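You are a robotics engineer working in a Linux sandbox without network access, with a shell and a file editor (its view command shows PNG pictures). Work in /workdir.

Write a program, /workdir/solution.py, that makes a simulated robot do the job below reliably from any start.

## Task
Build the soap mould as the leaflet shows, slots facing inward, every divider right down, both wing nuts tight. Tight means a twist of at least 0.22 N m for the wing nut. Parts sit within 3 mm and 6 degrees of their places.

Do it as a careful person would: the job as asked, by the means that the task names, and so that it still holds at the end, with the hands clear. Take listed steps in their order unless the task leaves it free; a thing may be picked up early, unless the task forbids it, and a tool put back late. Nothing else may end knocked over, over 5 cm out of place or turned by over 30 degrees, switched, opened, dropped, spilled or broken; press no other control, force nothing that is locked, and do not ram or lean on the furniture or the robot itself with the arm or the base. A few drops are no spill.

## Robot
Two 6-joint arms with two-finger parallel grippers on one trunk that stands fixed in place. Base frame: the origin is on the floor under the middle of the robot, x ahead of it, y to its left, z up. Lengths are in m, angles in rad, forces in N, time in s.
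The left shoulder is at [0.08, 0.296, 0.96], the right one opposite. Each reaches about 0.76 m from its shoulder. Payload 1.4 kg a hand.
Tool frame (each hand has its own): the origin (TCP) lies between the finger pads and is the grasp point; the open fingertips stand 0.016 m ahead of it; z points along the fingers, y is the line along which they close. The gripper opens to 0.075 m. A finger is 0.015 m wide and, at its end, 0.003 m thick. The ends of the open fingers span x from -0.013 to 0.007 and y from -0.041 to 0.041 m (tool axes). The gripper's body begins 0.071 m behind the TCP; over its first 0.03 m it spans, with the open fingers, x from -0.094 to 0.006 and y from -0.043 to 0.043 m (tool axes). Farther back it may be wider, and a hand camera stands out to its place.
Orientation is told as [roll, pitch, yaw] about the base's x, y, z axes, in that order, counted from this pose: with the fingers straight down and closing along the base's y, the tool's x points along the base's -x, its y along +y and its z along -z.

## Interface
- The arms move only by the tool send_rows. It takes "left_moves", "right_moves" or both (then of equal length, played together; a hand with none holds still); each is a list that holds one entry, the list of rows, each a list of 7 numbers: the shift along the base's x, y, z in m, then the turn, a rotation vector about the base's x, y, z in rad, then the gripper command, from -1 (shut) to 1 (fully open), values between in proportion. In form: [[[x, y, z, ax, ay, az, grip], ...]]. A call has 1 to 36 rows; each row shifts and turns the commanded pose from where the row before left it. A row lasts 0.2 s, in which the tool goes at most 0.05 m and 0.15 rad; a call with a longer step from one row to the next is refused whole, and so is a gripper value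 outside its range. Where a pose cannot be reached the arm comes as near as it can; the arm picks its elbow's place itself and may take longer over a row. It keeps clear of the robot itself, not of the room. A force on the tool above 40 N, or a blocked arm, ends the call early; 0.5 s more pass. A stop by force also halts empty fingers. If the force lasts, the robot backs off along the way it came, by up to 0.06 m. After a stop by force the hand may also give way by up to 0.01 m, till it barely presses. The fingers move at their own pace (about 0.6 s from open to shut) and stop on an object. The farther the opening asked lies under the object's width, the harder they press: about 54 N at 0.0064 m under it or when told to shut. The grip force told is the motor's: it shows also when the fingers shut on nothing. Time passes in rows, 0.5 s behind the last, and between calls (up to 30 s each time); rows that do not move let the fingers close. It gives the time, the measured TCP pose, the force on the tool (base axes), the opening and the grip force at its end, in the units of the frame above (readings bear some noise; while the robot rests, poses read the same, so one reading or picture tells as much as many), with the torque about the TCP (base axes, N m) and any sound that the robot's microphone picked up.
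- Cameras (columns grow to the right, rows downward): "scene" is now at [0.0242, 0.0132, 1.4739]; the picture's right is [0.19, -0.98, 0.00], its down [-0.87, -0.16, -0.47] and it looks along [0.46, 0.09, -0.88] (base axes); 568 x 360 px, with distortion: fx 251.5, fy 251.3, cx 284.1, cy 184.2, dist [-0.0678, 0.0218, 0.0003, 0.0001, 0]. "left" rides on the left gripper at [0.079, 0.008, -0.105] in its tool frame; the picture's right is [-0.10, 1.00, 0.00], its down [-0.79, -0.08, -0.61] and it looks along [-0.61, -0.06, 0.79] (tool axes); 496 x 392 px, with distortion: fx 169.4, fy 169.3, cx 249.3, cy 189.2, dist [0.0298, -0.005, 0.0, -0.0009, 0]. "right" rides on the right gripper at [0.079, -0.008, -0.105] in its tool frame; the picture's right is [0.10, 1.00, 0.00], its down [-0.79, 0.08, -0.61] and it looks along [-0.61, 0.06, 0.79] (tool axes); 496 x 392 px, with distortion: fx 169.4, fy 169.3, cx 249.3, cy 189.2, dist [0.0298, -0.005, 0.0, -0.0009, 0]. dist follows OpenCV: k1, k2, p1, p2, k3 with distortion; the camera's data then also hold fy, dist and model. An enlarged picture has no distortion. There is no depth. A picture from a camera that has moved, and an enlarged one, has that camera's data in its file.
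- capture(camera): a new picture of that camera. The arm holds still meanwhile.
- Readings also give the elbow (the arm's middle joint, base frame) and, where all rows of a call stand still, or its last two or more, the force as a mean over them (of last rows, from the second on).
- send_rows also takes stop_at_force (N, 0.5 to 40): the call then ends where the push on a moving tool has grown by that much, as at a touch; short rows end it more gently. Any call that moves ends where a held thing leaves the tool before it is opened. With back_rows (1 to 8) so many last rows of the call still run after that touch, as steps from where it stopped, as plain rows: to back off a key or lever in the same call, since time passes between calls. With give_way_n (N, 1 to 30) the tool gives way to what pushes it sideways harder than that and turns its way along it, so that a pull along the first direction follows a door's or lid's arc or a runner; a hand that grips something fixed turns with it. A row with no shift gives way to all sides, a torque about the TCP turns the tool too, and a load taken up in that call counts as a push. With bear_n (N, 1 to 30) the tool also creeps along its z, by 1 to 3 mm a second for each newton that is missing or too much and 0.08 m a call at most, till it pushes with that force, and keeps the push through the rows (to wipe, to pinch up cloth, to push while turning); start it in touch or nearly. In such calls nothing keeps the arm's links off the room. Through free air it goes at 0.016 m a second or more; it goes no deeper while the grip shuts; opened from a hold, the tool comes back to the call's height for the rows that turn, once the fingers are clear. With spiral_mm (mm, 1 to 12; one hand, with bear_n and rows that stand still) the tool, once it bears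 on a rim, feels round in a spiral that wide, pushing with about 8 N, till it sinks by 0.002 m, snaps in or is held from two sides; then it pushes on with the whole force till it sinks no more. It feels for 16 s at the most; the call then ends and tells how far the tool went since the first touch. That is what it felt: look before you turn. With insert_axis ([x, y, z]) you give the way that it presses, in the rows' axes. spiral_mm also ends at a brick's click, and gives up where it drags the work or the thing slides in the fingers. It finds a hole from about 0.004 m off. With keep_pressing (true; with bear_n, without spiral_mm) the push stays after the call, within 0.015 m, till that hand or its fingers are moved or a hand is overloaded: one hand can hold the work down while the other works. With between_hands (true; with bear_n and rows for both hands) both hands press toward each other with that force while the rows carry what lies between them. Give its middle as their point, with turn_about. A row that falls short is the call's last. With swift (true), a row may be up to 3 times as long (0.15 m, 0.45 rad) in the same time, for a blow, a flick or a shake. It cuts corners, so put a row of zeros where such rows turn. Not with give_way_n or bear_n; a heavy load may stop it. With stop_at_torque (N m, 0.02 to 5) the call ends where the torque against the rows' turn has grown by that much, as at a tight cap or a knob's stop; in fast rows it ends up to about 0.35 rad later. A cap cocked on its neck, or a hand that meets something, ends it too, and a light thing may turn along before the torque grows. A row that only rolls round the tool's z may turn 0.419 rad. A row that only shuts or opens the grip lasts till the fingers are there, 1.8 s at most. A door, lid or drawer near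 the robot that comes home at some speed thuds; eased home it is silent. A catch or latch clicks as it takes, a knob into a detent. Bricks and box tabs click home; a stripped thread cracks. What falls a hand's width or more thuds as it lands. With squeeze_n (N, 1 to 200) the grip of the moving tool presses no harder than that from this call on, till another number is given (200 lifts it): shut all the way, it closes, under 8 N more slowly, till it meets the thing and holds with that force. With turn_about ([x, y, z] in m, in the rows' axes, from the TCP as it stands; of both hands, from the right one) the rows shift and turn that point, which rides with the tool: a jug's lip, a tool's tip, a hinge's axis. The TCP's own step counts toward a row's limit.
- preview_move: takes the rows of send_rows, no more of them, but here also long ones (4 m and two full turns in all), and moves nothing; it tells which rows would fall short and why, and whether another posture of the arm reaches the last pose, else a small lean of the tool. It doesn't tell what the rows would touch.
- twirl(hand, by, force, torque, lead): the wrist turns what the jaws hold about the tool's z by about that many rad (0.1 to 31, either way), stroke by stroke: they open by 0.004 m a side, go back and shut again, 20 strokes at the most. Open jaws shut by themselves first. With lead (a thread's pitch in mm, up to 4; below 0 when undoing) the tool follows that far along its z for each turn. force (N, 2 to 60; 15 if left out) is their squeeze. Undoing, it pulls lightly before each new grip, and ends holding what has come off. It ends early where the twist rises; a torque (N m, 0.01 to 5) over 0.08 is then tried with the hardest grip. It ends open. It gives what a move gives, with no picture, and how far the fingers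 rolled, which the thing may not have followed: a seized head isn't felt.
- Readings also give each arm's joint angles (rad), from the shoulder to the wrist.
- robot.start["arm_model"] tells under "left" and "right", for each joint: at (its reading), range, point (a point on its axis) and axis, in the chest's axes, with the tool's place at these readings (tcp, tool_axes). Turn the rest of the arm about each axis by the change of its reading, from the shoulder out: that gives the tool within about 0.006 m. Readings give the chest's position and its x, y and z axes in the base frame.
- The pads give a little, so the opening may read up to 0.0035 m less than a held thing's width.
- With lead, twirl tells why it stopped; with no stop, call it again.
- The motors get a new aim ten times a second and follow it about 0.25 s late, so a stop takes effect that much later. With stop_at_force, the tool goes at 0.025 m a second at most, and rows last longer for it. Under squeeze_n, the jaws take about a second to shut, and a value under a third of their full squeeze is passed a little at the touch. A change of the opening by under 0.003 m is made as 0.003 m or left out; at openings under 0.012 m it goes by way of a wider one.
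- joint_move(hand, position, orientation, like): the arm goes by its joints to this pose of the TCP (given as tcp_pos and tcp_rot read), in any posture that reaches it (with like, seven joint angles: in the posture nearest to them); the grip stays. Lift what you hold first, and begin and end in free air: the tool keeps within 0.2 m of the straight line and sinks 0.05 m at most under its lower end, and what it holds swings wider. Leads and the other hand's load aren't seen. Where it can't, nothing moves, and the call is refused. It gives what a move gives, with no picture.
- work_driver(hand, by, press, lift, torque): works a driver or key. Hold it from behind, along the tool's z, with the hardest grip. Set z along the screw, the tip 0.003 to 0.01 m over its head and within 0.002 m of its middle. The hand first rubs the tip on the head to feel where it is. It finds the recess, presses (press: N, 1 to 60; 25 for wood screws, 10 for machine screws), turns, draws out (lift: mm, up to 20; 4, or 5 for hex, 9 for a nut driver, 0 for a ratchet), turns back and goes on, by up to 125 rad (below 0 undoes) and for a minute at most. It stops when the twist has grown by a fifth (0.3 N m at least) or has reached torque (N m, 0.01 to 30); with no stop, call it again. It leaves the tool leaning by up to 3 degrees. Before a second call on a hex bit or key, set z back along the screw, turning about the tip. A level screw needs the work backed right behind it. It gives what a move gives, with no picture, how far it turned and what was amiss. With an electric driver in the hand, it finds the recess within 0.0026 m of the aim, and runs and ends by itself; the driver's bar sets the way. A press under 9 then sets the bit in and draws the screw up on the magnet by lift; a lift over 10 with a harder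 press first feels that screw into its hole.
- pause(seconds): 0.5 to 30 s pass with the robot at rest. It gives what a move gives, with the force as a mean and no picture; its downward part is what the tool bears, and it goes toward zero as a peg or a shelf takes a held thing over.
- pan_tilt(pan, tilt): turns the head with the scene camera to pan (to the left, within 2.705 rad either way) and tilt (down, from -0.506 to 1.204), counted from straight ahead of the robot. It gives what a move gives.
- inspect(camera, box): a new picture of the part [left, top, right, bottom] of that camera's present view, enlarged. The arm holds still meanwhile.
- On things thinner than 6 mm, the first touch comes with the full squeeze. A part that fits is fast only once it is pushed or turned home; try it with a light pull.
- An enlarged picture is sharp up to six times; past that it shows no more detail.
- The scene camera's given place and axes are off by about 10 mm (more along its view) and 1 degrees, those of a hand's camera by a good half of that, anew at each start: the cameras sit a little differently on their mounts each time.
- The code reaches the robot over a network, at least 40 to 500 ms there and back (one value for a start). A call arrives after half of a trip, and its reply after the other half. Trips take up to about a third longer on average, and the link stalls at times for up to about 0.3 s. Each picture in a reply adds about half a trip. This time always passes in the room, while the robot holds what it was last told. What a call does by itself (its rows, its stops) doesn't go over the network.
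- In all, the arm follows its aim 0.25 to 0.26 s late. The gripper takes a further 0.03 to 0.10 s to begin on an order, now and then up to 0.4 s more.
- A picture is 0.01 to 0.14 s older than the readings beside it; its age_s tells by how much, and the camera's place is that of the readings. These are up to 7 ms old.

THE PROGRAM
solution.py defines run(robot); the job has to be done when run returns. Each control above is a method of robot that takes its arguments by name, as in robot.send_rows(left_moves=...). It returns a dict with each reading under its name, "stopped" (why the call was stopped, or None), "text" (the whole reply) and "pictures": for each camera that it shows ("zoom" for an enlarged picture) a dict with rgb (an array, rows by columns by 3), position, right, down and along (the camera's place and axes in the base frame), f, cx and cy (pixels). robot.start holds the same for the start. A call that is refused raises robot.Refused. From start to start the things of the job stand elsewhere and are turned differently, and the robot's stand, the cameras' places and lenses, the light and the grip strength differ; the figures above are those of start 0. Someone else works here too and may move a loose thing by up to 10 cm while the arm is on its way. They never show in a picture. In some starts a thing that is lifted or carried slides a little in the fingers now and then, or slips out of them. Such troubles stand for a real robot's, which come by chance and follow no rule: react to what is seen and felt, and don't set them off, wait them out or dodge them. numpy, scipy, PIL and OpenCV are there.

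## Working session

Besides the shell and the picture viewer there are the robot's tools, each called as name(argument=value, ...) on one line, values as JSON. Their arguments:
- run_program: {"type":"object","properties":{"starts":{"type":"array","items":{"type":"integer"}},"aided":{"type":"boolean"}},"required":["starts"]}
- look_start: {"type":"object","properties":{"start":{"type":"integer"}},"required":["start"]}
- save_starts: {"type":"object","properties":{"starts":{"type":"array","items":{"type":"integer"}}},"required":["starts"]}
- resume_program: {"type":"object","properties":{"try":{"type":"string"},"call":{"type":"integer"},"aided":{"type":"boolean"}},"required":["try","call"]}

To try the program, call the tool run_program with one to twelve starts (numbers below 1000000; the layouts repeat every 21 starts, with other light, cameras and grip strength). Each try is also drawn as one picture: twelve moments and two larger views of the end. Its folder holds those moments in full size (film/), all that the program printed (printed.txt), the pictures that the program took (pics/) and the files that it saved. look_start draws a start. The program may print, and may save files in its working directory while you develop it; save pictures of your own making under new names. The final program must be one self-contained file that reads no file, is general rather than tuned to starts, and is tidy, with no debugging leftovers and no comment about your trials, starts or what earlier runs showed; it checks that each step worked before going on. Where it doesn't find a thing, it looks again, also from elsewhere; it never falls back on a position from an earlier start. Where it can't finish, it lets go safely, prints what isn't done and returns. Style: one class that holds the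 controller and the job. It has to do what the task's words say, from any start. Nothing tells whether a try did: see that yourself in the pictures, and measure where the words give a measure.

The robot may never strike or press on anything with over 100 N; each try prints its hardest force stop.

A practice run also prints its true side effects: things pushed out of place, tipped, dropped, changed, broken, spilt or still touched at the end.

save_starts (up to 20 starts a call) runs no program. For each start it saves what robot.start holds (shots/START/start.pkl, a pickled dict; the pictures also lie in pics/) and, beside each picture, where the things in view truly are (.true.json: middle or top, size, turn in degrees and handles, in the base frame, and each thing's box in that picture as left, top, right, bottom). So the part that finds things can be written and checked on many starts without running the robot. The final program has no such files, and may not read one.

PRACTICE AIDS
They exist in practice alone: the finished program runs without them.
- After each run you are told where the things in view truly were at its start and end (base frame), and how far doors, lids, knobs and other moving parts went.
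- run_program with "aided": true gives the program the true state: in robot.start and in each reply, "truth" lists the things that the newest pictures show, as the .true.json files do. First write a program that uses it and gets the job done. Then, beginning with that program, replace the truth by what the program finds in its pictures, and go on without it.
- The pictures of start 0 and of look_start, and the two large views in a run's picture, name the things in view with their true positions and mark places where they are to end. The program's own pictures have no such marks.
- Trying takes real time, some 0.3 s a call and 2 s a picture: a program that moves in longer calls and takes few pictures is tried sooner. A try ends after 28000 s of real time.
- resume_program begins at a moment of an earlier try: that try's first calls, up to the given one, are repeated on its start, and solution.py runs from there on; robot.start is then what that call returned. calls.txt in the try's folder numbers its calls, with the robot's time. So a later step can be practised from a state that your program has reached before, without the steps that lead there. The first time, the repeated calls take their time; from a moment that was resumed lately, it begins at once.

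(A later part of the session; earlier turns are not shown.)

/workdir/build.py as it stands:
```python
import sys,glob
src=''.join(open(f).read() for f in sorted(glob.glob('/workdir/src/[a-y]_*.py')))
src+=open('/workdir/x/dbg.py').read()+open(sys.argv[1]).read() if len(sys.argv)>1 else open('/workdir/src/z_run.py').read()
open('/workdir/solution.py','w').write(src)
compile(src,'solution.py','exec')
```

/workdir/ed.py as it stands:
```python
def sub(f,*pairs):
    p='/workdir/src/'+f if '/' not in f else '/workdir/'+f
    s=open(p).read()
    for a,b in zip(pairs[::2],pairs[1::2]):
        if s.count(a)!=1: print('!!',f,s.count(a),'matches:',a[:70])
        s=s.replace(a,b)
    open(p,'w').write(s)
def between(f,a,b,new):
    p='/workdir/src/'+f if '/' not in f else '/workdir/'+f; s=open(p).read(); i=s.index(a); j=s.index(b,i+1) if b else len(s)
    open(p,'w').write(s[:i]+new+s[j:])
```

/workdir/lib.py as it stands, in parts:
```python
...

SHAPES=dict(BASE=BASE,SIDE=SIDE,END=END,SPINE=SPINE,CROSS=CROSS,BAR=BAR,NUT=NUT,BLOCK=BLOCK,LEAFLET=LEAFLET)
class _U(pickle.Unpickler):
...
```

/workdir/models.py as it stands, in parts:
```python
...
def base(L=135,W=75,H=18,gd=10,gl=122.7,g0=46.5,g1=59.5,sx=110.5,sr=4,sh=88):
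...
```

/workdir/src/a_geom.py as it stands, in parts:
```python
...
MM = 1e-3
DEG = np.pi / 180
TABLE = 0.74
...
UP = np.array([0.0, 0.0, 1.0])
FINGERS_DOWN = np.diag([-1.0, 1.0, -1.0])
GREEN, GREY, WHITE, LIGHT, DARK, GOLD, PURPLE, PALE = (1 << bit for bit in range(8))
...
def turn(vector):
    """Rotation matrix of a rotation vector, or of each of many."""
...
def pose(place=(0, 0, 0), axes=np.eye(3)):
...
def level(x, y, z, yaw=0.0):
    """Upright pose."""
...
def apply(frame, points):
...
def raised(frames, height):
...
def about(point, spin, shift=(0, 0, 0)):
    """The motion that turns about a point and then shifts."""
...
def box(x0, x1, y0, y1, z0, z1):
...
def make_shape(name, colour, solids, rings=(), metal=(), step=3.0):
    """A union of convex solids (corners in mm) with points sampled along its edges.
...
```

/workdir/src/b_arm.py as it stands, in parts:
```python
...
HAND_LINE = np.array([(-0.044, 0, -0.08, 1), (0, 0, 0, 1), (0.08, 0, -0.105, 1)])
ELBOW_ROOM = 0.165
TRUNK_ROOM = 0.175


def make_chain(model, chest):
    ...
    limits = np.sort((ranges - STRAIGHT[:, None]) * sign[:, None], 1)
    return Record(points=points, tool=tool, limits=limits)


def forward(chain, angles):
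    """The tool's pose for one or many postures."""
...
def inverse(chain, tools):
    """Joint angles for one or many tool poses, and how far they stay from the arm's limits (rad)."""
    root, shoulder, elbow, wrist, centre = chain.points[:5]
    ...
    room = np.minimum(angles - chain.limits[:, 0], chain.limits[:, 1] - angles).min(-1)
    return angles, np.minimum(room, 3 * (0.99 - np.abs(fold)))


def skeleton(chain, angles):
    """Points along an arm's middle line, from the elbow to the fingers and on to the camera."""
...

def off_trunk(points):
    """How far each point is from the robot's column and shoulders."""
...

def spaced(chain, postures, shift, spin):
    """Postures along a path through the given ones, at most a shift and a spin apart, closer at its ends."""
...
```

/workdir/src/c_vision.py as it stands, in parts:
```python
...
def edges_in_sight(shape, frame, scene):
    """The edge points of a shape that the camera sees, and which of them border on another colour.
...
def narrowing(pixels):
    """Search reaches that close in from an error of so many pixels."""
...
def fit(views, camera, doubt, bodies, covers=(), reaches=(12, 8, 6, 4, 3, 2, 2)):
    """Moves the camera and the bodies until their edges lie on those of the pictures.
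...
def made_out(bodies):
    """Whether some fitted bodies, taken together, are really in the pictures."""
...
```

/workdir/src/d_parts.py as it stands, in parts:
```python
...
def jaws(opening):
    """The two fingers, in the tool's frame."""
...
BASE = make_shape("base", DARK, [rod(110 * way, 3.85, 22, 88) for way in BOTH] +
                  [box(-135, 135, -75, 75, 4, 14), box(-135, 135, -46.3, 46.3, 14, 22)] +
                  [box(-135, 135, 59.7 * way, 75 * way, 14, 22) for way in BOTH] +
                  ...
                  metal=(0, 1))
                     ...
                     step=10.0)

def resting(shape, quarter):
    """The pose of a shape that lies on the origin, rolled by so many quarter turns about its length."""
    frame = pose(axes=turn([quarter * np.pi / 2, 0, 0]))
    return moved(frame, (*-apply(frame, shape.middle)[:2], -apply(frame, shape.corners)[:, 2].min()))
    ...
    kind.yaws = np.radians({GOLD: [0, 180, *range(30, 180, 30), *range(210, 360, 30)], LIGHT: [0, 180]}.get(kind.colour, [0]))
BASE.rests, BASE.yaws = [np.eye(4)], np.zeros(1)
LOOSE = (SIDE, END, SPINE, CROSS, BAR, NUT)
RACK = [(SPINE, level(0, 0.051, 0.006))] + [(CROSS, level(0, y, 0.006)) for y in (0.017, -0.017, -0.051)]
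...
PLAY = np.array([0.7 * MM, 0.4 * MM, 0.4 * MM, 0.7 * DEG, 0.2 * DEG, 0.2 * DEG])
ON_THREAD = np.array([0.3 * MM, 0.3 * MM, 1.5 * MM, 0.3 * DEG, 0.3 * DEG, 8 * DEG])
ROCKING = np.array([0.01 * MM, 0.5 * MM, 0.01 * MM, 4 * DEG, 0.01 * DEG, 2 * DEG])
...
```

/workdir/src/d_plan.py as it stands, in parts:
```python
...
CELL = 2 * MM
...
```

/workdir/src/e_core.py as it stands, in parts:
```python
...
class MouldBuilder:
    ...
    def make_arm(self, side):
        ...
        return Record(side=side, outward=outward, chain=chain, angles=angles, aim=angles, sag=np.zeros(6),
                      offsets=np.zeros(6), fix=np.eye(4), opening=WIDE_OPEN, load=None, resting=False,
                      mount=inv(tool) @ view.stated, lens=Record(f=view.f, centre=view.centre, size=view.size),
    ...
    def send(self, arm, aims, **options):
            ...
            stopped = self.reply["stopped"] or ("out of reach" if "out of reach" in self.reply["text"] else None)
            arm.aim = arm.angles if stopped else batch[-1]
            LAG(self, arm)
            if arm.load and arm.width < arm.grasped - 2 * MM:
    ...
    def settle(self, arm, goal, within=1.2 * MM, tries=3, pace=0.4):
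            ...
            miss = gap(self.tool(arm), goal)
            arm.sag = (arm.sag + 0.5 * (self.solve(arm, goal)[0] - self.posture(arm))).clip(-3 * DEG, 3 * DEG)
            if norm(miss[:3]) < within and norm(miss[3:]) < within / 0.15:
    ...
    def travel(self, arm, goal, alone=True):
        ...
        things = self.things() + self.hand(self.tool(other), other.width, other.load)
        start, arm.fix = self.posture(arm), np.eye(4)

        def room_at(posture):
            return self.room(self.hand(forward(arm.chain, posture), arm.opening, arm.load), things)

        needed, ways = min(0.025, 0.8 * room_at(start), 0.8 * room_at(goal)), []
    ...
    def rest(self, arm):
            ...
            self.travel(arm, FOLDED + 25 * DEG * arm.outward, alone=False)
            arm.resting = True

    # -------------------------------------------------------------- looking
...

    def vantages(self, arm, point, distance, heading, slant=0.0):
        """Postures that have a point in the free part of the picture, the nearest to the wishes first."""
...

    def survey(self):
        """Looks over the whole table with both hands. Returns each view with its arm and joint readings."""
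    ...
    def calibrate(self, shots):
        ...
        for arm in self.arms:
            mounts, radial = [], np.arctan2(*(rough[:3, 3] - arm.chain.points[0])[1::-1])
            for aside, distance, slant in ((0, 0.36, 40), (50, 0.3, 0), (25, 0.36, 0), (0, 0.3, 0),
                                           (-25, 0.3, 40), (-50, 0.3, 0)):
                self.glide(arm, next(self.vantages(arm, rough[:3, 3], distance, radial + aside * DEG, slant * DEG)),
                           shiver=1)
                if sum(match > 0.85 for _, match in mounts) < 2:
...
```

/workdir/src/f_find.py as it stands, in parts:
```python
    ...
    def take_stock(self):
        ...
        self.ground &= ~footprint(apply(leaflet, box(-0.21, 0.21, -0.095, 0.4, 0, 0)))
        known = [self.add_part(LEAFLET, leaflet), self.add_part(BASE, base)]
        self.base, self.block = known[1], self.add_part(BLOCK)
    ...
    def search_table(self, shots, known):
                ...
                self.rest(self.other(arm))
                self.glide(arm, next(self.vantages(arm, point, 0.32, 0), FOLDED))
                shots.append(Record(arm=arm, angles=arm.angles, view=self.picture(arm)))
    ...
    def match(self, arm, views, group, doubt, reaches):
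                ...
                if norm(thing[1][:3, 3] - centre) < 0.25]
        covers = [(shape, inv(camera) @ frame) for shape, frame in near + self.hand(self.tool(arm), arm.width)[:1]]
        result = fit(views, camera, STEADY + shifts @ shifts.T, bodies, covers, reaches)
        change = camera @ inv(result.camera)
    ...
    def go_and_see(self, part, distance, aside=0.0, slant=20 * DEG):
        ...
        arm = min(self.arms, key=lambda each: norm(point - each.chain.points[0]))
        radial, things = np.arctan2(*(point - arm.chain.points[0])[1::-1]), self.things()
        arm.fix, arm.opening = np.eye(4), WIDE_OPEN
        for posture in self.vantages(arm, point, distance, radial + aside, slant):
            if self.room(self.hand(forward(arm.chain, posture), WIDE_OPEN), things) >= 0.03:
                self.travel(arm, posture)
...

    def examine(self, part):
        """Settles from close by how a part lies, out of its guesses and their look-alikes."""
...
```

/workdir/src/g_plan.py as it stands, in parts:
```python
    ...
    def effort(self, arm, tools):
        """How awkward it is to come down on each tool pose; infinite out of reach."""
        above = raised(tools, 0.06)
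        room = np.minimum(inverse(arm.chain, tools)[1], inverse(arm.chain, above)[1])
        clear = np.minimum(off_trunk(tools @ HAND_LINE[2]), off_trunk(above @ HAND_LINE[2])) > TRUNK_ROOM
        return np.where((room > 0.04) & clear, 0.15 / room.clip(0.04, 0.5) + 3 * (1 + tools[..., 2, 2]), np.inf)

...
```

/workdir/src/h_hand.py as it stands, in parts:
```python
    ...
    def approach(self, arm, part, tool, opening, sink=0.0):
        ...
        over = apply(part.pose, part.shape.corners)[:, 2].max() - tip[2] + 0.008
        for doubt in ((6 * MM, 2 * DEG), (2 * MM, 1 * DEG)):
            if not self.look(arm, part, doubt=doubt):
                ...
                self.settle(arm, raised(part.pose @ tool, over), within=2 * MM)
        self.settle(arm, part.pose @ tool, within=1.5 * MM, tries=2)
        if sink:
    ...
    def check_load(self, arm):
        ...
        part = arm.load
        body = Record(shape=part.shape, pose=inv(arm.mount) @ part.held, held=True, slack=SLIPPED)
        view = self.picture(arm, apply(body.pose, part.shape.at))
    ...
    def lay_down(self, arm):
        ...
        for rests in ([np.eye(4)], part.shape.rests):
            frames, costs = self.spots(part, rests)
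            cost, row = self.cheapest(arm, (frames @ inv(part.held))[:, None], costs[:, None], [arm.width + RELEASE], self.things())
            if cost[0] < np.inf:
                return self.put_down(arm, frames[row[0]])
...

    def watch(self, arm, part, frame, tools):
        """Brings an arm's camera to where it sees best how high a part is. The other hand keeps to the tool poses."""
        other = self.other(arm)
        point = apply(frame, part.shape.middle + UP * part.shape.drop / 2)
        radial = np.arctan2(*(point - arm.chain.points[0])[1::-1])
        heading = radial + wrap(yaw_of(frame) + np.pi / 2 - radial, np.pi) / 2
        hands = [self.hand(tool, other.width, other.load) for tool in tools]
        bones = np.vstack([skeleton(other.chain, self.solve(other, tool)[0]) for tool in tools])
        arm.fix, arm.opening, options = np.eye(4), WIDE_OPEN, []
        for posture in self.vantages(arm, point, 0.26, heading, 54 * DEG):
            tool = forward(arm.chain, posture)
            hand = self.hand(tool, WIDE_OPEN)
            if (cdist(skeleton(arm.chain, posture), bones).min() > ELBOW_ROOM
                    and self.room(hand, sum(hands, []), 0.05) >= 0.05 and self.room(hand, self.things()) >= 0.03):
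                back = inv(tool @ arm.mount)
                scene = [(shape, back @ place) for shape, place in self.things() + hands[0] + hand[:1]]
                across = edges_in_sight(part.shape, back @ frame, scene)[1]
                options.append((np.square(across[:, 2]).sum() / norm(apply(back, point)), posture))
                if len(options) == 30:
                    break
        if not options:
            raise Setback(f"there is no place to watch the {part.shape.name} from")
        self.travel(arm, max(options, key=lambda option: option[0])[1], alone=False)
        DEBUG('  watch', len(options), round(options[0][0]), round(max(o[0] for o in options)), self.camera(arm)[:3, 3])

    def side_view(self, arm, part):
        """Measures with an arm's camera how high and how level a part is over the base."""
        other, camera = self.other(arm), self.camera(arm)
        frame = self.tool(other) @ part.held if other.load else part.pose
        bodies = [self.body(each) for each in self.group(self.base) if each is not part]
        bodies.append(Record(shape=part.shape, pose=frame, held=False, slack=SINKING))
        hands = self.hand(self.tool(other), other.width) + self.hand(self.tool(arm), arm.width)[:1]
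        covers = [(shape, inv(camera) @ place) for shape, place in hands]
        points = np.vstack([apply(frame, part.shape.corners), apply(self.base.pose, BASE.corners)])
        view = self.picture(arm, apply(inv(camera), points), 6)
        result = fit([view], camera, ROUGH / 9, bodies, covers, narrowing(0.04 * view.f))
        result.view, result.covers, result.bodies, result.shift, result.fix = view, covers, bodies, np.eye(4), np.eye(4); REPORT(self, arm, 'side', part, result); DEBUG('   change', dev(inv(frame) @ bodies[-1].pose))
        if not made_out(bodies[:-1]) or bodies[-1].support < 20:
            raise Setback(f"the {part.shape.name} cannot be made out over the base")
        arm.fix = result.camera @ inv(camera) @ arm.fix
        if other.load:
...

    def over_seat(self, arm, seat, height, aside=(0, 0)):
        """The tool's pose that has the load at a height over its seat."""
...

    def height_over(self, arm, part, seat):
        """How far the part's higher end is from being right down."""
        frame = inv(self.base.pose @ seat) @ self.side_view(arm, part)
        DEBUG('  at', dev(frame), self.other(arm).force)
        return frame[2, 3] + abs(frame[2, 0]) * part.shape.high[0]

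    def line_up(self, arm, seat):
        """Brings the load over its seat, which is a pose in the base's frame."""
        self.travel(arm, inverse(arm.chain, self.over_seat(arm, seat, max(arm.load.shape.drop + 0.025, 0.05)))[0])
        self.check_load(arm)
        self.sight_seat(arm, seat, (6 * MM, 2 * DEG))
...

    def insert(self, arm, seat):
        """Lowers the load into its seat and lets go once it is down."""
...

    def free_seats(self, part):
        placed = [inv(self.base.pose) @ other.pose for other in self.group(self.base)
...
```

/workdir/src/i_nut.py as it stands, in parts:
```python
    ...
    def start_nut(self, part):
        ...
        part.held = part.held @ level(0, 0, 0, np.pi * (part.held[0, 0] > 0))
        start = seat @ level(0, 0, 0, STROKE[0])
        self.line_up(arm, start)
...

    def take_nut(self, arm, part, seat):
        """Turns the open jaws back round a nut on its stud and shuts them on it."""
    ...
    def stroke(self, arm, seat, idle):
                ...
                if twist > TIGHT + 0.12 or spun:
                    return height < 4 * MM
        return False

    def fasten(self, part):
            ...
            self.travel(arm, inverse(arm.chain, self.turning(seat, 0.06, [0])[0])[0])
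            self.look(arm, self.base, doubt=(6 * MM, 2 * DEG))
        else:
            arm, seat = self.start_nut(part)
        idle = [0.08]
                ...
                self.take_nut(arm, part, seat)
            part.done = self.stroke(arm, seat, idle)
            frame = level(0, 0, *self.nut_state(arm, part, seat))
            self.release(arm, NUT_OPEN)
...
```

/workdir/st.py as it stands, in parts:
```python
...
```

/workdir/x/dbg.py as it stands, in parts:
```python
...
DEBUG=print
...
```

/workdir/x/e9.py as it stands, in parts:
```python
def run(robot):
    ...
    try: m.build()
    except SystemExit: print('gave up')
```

```bash
cd /workdir && cat > /tmp/b.py <<'EOF'
from st import *
import pickle,re
Q,Y,S=pickle.load(open('/tmp/q.pkl','rb')); LC=pickle.load(open('runs/036_start0/probe.pkl','rb'))[1]
T=forward(LC,Q)
def off(P,xf=0.15,zt=0.87,ro=0.05):
    x,y,z=np.moveaxis(P[...,:3],-1,0)
    return np.minimum(np.hypot((x-xf).clip(0),(z-zt).clip(0)),norm([x-0.06,np.abs(y)-0.296,(z-0.96).clip(0)],axis=0)-ro)
old=off_trunk(S).min(1)>0.175; print('old',(old&Y).sum(),(~old&~Y).sum())
for pts in ([(-0.044,0,-0.08),(0,0,0),(0.08,0,-0.105)],[(-0.08,0,-0.09),(-0.044,0,-0.17),(0,0,0),(0.08,0,-0.105)]):
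  P=np.einsum('nij,kj->nki',T,np.c_[np.array(pts),np.ones(len(pts))]); d=off(P).min(1)
  for r in (0.05,0.06,0.07,0.08,0.09):
    print(len(pts),r,[ (int((ok&Y).sum()),int((~ok&~Y).sum())) for sw in (58,62,66) for ok in [(d>r)&(Q[:,0]>-sw*DEG)]])
ok=(d>0.06)&(Q[:,0]>-62*DEG)
for i in np.flatnonzero(ok&Y): print((Q[i]/DEG).round(),off(P)[i]*1e3,P[i,2,:3])
EOF
OMP_NUM_THREADS=1 python3 /tmp/b.py
```

```text
old 5 1496
3 0.05 [(11, 785), (11, 681), (11, 594)]
3 0.06 [(3, 889), (3, 785), (3, 699)]
3 0.07 [(1, 1000), (1, 900), (1, 817)]
3 0.08 [(0, 1134), (0, 1039), (0, 959)]
3 0.09 [(0, 1297), (0, 1203), (0, 1129)]
4 0.05 [(11, 785), (11, 681), (11, 594)]
4 0.06 [(3, 889), (3, 785), (3, 700)]
4 0.07 [(0, 1003), (0, 903), (0, 821)]
4 0.08 [(0, 1140), (0, 1045), (0, 968)]
4 0.09 [(0, 1307), (0, 1214), (0, 1142)]
[-46.  36.  41.  46.  27.  14.] [92.98 83.54 63.45 60.81] [0.21 0.26 0.79]
[-9. 19. 62. 21. 31. 51.] [106.05 104.96  63.45  61.12] [0.21 0.39 0.79]
[-39.  31.  54.  33.  43.  30.] [85.64 66.14 81.65 76.97] [0.23 0.33 0.81]
```

```bash
cd /workdir && cat > /tmp/p.py <<'EOF'
from ed import *
sub('b_arm.py','TRUNK_ROOM = 0.175\n','INWARD = 64 * DEG\n',
'''    return Record(points=points, tool=tool, limits=limits)''','''    limits[0] = limits[0].clip(*np.sort(np.sign(points[0, 1]) * np.array([-INWARD, np.pi])))
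    return Record(points=points, tool=tool, limits=limits)''',
"and how far they stay from the arm's limits (rad).","and how far they stay from the arm's limits and the trunk (rad).",
'''    return angles, np.minimum(room, 3 * (0.99 - np.abs(fold)))''',
'''    x, y, z = np.moveaxis(tools[..., :3, :] @ HAND_LINE.T, -2, 0)
    shelf = np.hypot((x - 0.15).clip(0), (z - 0.87).clip(0))
    foot = norm([x - root[0], np.abs(y) - abs(root[1]), (z - shoulder[2]).clip(0)], axis=0) - 0.05
    return angles, np.min([room, 3 * (0.99 - np.abs(fold)), 20 * (np.minimum(shelf, foot).min(-1) - 0.069)], 0)''')
between('b_arm.py','def off_trunk','def spaced','')
sub('g_plan.py','''        above = raised(tools, 0.06)
        room = np.minimum(inverse(arm.chain, tools)[1], inverse(arm.chain, above)[1])
        clear = np.minimum(off_trunk(tools @ HAND_LINE[2]), off_trunk(above @ HAND_LINE[2])) > TRUNK_ROOM
        return np.where((room > 0.04) & clear, 0.15''','''        room = np.minimum(inverse(arm.chain, tools)[1], inverse(arm.chain, raised(tools, 0.06))[1])
        return np.where(room > 0.04, 0.15''')
between('e_core.py','    def vantages','    def survey','''    def vantages(self, arm, point, distance, heading=0.0, slant=0.0):
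        """Postures that have a point in the free part of the picture, the nearest to the wishes first.

        The heading is counted from the way in which the arm reaches for the point.
        """
        radial = np.arctan2(*(point - arm.chain.points[0])[1::-1])
        grid = np.meshgrid(np.arange(-9, 10) * 15 * DEG, np.arange(8) * 9 * DEG, (1, 1.25, 1.55, 1.9), (0, -0.5, 0.5))
        turns, slants, ranges, sways = (values.ravel() for values in grid)
        axes = turn(np.outer(radial + turns + sways, UP)) @ turn(np.outer(16 * DEG - slants, (0, 1, 0))) @ FINGERS_DOWN
        sight = np.c_[np.sin(slants) * np.cos(radial + turns), np.sin(slants) * np.sin(radial + turns), -np.cos(slants)]
        eyes = point - distance * ranges[:, None] * sight
        postures, room = self.solve(arm, pose(eyes - axes @ arm.mount[:3, 3], axes))
        order = np.argsort(np.abs(turns - heading) + np.abs(slants - slant) + 2 * np.log(ranges) + 2 * np.abs(sways))
        return np.vstack([postures[order[room[order] > 0.1]], FOLDED])

''')
sub('e_core.py',"mounts, radial = [], np.arctan2(*(rough[:3, 3] - arm.chain.points[0])[1::-1])","mounts = []",
'''self.glide(arm, next(self.vantages(arm, rough[:3, 3], distance, radial + aside * DEG, slant * DEG)),
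                           shiver=1)''','''self.glide(arm, self.vantages(arm, rough[:3, 3], distance, aside * DEG, slant * DEG)[0], shiver=1)''',
'''        start, arm.fix = self.posture(arm), np.eye(4)
''','''        start, arm.fix, arm.sag = self.posture(arm), np.eye(4), np.zeros(6)
''',
'.clip(-3 * DEG, 3 * DEG)','.clip(-2 * DEG, 2 * DEG)',
'''            arm.aim = arm.angles if stopped else batch[-1]
''','''            arm.aim, arm.astray = arm.angles if stopped else batch[-1], arm.astray or stopped == "out of reach"
''',
'load=None, resting=False,','load=None, resting=False, astray=False,',
'''            arm.resting = True
''','''            if arm.astray:  # after a row that fell short, only this tells the commanded pose again
                tool = forward(arm.chain, arm.aim)
                orientation = Rotation.from_matrix(tool[:3, :3] @ FINGERS_DOWN).as_euler("xyz")
                self.note(self.robot.joint_move(hand=arm.side, position=tool[:3, 3].tolist(), orientation=orientation.tolist(),
                                                like=list(self.reply[arm.side + "_joint angles"])))
            arm.resting, arm.astray = True, False
''')
sub('f_find.py','next(self.vantages(arm, point, 0.32, 0), FOLDED)','self.vantages(arm, point, 0.32)[0]',
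'''        radial, things = np.arctan2(*(point - arm.chain.points[0])[1::-1]), self.things()
''','','distance, radial + aside, slant):','distance, aside, slant):','WIDE_OPEN), things) >= 0.03','WIDE_OPEN), self.things()) >= 0.03',
'''        known = [self.add_part(LEAFLET''','''        edge = self.top[:, CELLS[0] // 4:-CELLS[0] // 4].argmax(0) * CELL + CORNER[0]
        slope, middle = np.polyfit((np.arange(len(edge)) - len(edge) / 2) * CELL, edge, 1)
        self.floor = (FLOOR, level(middle, 0, TABLE, -slope))
        DEBUG('edge', middle, slope)
        known = [self.add_part(LEAFLET''',
'''for shape, frame in near + self.hand(self.tool(arm), arm.width)[:1]]
        result = fit(views, camera, STEADY + shifts''','''for shape, frame in near + [self.floor] + self.hand(self.tool(arm), arm.width)[:1]]
        steady = STEADY / 40 if group[0].shape is NUT else STEADY  # a nut is too small to tell its distance
        result = fit(views, camera, steady + shifts''')
between('f_find.py','    def examine',None,'''    def choose(self, arm, part, guesses, margin):
        """Takes a picture, and accepts the guess at a part's pose that fits it best when moved by up to a margin.

        Returns the two best poses, or none if the part is not there.
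        """
        group = self.group(part)
        layout = [inv(part.pose) @ member.pose for member in group]
        points = np.vstack([apply(inv(self.camera(arm)) @ guess @ place, member.shape.at)
                            for guess in guesses for member, place in zip(group, layout)])
        spread = margin / np.median(norm(points, axis=1))
        view, results = self.picture(arm, points, 6 + spread * arm.lens.f), []
        for guess in guesses:
            trial = [Record(**vars(member) | dict(pose=guess @ place)) for member, place in zip(group, layout)]
            results.append(self.match(arm, [view], trial, (margin / 2, 8 * margin), narrowing(spread * view.f)))
        results.sort(key=lambda result: -sum(body.score for body in result.bodies))
        DEBUG('  scores', np.array([sum(body.score for body in result.bodies) for result in results[:8]]).round())
        REPORT(self, arm, 'choose', part, results[0])
        if not made_out(results[0].bodies):
            return []
        self.accept(arm, group, results[0])
        return [result.shift @ result.bodies[0].pose for result in results[:2]]

    def examine(self, part):
        """Settles from close by how a part lies, out of its guesses and their look-alikes."""
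        shape = part.shape
        for aside in (0, 45 * DEG, -45 * DEG):
            arm = self.go_and_see(part, 0.17 + 0.5 * shape.high[0], aside)
            best = self.choose(arm, part, look_alikes(shape, part.guesses or [part.pose], shape.yaws), 0.02)
            if best and self.choose(arm, part, look_alikes(shape, best, shape.yaws[:2], shape.slides), 0.007):
                part.guesses = []
                return
        raise Setback(f"the {shape.name} is not where it seemed to be")
''')
sub('d_parts.py','''BASE.rests, BASE.yaws = [np.eye(4)], np.zeros(1)
''','''    kind.slides = np.array([0] if kind in (BLOCK, NUT) else [0, -12, 12, -24, 24, -36, 36]) * MM
BASE.rests, BASE.yaws, BASE.slides = [np.eye(4)], np.zeros(1), np.zeros(1)
''','''

def resting(''','''FLOOR = make_shape("floor", DARK, [box(-1000, 0, -1500, 1500, -2, -1)], step=500.0)


def look_alikes(shape, frames, yaws, slides=(0,)):
    """Poses of a shape, each turned about its middle by some yaws and slid along its length."""
    return [about(apply(frame, shape.middle), UP * yaw, slide * frame[:3, 0]) @ frame
            for frame, yaw, slide in product(frames, yaws, slides)]


def resting(''','ON_THREAD = np.array([0.3 * MM, 0.3 * MM, 1.5 * MM','ON_THREAD = np.array([0.3 * MM, 0.3 * MM, 0.4 * MM')
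between('h_hand.py','''        for doubt in ((6 * MM, 2 * DEG), (2 * MM, 1 * DEG)):''','        self.settle(arm, part.pose @ tool, within=1.5','''        if part.on or part.shape in (BASE, NUT):
            there = self.look(arm, part, doubt=(6 * MM, 2 * DEG))
        else:
            there = self.choose(arm, part, look_alikes(part.shape, [part.pose], [0], part.shape.slides), 0.012)
        if there:
            self.settle(arm, raised(part.pose @ tool, over), within=2 * MM)
        if not (there and self.look(arm, part, doubt=(2 * MM, 1 * DEG))):
            raise Setback(f"the {part.shape.name} is no longer in its place")
''')
sub('h_hand.py','''        body = Record(shape=part.shape, pose=inv(arm.mount) @ part.held, held=True, slack=SLIPPED)''',
'''        slack = SLIPPED * ((0.35, 1, 0.35, 1, 1, 1) if part.shape is NUT else 1)
        body = Record(shape=part.shape, pose=inv(arm.mount) @ part.held, held=True, slack=slack)''',
'''            frames, costs = self.spots(part, rests)
            cost, row = self.cheapest(arm, (frames @ inv(part.held))[:, None]''','''            frames, costs = self.spots(part, rests)
            frames = raised(frames, max(0, -apply(rests[0] @ inv(part.held), jaws(round(arm.width / MM)).corners)[:, 2].min()))
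            cost, row = self.cheapest(arm, (frames @ inv(part.held))[:, None]''')
between('h_hand.py','    def watch(','    def over_seat','''    def watch(self, arm, part, frame, tools):
        """Brings an arm's camera to where it sees best how high a part is. The other hand keeps to the tool poses."""
        other, point = self.other(arm), apply(frame, part.shape.middle + UP * part.shape.drop / 2)
        hands = [self.hand(tool, other.width, other.load) for tool in tools]
        bones = np.vstack([skeleton(other.chain, self.solve(other, tool)[0]) for tool in tools])
        arm.fix, arm.opening, options = np.eye(4), WIDE_OPEN, []
        postures = self.vantages(arm, point, 0.26)
        along, across, up = (((forward(arm.chain, postures) @ arm.mount)[:, :3, 3] - point) @ frame[:3, :3]).T ** 2
        across += along * (1 if part.shape is NUT else 0.05)
        for posture in postures[np.argsort(-across / (across + up) / np.sqrt(along + across + up))]:
            tool = forward(arm.chain, posture)
            hand = self.hand(tool, WIDE_OPEN)
            if (all(norm(posture - option[1]) > 0.3 for option in options)
                    and cdist(skeleton(arm.chain, posture), bones).min() > ELBOW_ROOM
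                    and self.room(hand, sum(hands, []), 0.05) >= 0.05 and self.room(hand, self.things()) >= 0.03):
                back = inv(tool @ arm.mount)
                scene = [(shape, back @ place) for shape, place in self.things() + hands[0] + hand[:1]]
                rises = edges_in_sight(part.shape, back @ frame, scene)[1][:, 2]
                options.append((np.square(rises).sum() / norm(apply(back, point)), posture))
                if len(options) == 15:
                    break
        if options:
            self.travel(arm, max(options, key=lambda option: option[0])[1], alone=False)
        DEBUG('  watch', np.array([round(o[0]) for o in options]), self.camera(arm)[:3, 3])

    def side_view(self, arm, part):
        """Measures with an arm's camera how high and how level a part is over the base. Returns its pose, if seen."""
        other, camera = self.other(arm), self.camera(arm)
        frame = self.tool(other) @ part.held if other.load else part.pose
        bodies = [self.body(each) for each in self.group(self.base) if each is not part]
        bodies.append(Record(shape=part.shape, pose=frame, held=False, slack=SINKING))
        hands = self.hand(self.tool(other), other.width) + self.hand(self.tool(arm), arm.width)[:1]
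        covers = [(shape, inv(camera) @ place) for shape, place in hands + [self.floor]]
        points = apply(self.base.pose, BASE.at)
        points = points[norm((points - frame[:3, 3])[:, :2], axis=1) < 0.04 + 2 * part.shape.high[0]]
        view = self.picture(arm, apply(inv(camera), np.vstack([points, apply(frame, part.shape.corners)])), 6)
        result = fit([view], camera, ROUGH / 9, bodies, covers, narrowing(0.04 * view.f))
        result.view, result.covers, result.bodies, result.shift, result.fix = view, covers, bodies, np.eye(4), np.eye(4); REPORT(self, arm, 'side', part, result); DEBUG('   change', dev(inv(frame) @ bodies[-1].pose))
        if not made_out(bodies[:-1]) or bodies[-1].support < 20:
            return None
        arm.fix = result.camera @ inv(camera) @ arm.fix
        if other.load:
            part.held = inv(self.tool(other)) @ bodies[-1].pose
        return bodies[-1].pose

''')
between('h_hand.py','    def height_over','    def line_up','''    def height_over(self, arm, part, seat):
        """How far the part's higher end is from being right down, as an arm's camera sees it or the other arm feels it."""
        frame, other = self.side_view(arm, part), self.other(arm)
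        if frame is None and not other.load:
            return np.inf
        frame = inv(self.base.pose @ seat) @ (self.tool(other) @ part.held if other.load else frame)
        DEBUG('  at', dev(frame), other.force)
        return frame[2, 3] + abs(frame[2, 0]) * part.shape.high[0]

''')
between('h_hand.py','    def insert(','    def free_seats','''    def lower(self, arm, seat, depth, more_tools=()):
        """Lowers the load into its seat, watched by the other hand, until it is less than a depth over it."""
        part, rim, other = arm.load, arm.load.shape.drop, self.other(arm)
        self.line_up(arm, seat)
        tools = [self.over_seat(arm, seat, height) for height in (0, 0.04, 0.09)]
        self.watch(other, part, self.base.pose @ seat, [*tools, *more_tools])
        self.side_view(other, part)
        for radius in FEELING:
            self.feel_in(arm, seat, rim, radius)
            height = self.height_over(other, part, seat)
            if height < rim - 2.2 * MM:
                self.slide(arm, self.over_seat(arm, seat, depth - 0.011), pace=0.12, shiver=1, stop_at_force=15)
                height = self.height_over(other, part, seat)
            if height < depth:
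                return
            rim = min(height, part.shape.drop)
        raise Setback(f"the {part.shape.name} would not go in")

    def insert(self, arm, seat):
        """Puts the load into its seat, lets go, and makes sure that it is right down."""
        part, other = arm.load, self.other(arm)
        self.lower(arm, seat, 3.3 * MM)
        self.let_go(arm)
        part.pose, part.on = self.base.pose @ seat, self.base
        if self.height_over(other, part, seat) > 1.8 * MM:
            self.rest(other)
            self.watch(arm, part, part.pose, [self.tool(other)])
            if (height := self.height_over(arm, part, seat)) > 2 * MM:
                part.pose = raised(part.pose, min(height, 0.005))
                raise Setback(f"the {part.shape.name} did not stay right down")

''')
between('i_nut.py','        start = seat @ level(0, 0, 0, STROKE[0])','    def take_nut','''        self.lower(arm, seat @ level(0, 0, 0, STROKE[0]), NUT.drop - 4.5 * MM, self.turning(seat, 0.01, STROKE[::3]))
        part.on = self.base
        return arm, seat

''')
sub('i_nut.py','''                    return height < 4 * MM
''','''                    return True
''','''            self.look(arm, self.base, doubt=(6 * MM, 2 * DEG))
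''','''            self.look(arm, self.base, doubt=(6 * MM, 2 * DEG))
            self.watch(self.other(arm), part, part.pose, [*self.turning(seat, 0.01, STROKE[::3]), self.tool(arm)])
''','''            part.done = self.stroke(arm, seat, idle)
''','''            tight = self.stroke(arm, seat, idle)
            part.done = self.height_over(self.other(arm), part, seat) < 3.5 * MM and tight
''')
sub('x/dbg.py',"LEAFLET=LEAFLET)","LEAFLET=LEAFLET,FLOOR=FLOOR)")
sub('./lib.py',"LEAFLET=LEAFLET)","LEAFLET=LEAFLET,FLOOR=FLOOR)")
EOF
python3 /tmp/p.py; python3 build.py x/e9.py; cat > /tmp/a.py <<'EOF'
from st import *
import time
for st,c in ((5,407),(3,800),(3,292),(8,883),(1,679)):
    m=load(35,st,c); a=next(x for x in m.arms if x.load); o=m.other(a); p=a.load
    fr=m.tool(a)@p.held; seats=[s@level(0,0,0,y) for s in p.shape.seats for y in np.arange(24)*15*DEG]
    seat=min(seats,key=lambda s:norm((m.base.pose@s-fr)[:2]))
    for x in m.arms: x.chain.limits[0]=x.chain.limits[0].clip(*np.sort(x.outward[0]*np.array([-INWARD,np.pi])))
    def tr(arm,q,alone): arm.angles=q-arm.offsets
    m.travel=tr; t=time.time()
    tools=[m.over_seat(a,seat,h) for h in (0,.04,.09)]+(list(m.turning(seat@level(0,0,0,-STROKE[0]),0.01,STROKE[::3])) if p.shape is NUT else [])
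    m.watch(o,p,m.base.pose@seat,tools); print(p.shape.name,fr[:3,3],round(time.time()-t,1))
    edge = m.top[:, CELLS[0] // 4:-CELLS[0] // 4].argmax(0) * CELL + CORNER[0]; print(edge[::50])
EOF
OMP_NUM_THREADS=1 python3 /tmp/a.py
```

```text
  watch [167 161 168 164 165 134 136 135 106 106 102  79  76  71  30] [ 0.26 -0.43  0.95]
short end [ 0.34 -0.15  0.82] 0.2
[0.21 0.21 0.21 0.21 0.21 0.21 0.21]
  watch [419 414 413 405 337 337 331 270 266 251 251 200 212 193 177] [ 0.36 -0.41  0.96]
clamp bar [ 0.37 -0.12  0.85] 0.1
[0.28 0.28 0.27 0.27 0.27 0.26 0.26]
  watch [373 299 241 159 129 111 111  89  89  78  78  95  61  73  61] [ 0.53 -0.2   0.93]
long side [ 0.31 -0.01  0.76] 0.2
[0.28 0.28 0.27 0.27 0.27 0.26 0.26]
  watch [113 117 117 115 115 118 118 106  99  96  93  93  96  96  96] [ 0.24 -0.21  1.01]
wing nut [0.36 0.12 0.84] 0.1
[0.26 0.27 0.27 0.27 0.27 0.27 0.27]
  watch [57 44 44 54 54 54 74 74 74 96 33 37 40 40 55] [0.15 0.15 1.01]
wing nut [ 0.34 -0.15  0.83] 0.1
[0.2  0.21 0.21 0.22 0.22 0.22 0.23]
```

```bash
cd /workdir && cat > /tmp/p.py <<'EOF'
from ed import *
sub('e_core.py','''        def room_at(posture):
            return self.room(self.hand(forward(arm.chain, posture), arm.opening, arm.load), things)
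''','''        bones = skeleton(other.chain, self.posture(other))

        def room_at(posture):
            tool = forward(arm.chain, posture)
            return min(self.room(self.hand(tool, arm.opening, arm.load), things), inverse(arm.chain, tool)[1] + 0.025,
                       cdist(skeleton(arm.chain, posture), bones).min() - ELBOW_ROOM + 0.025)
''')
sub('x/e9.py',"    except SystemExit: print('gave up')","    except SystemExit: print('gave up')\n    print('\\n'*1500)")
EOF
python3 /tmp/p.py; python3 build.py x/e9.py; cp -r src /tmp/src_035
```

```text
(no output)
```

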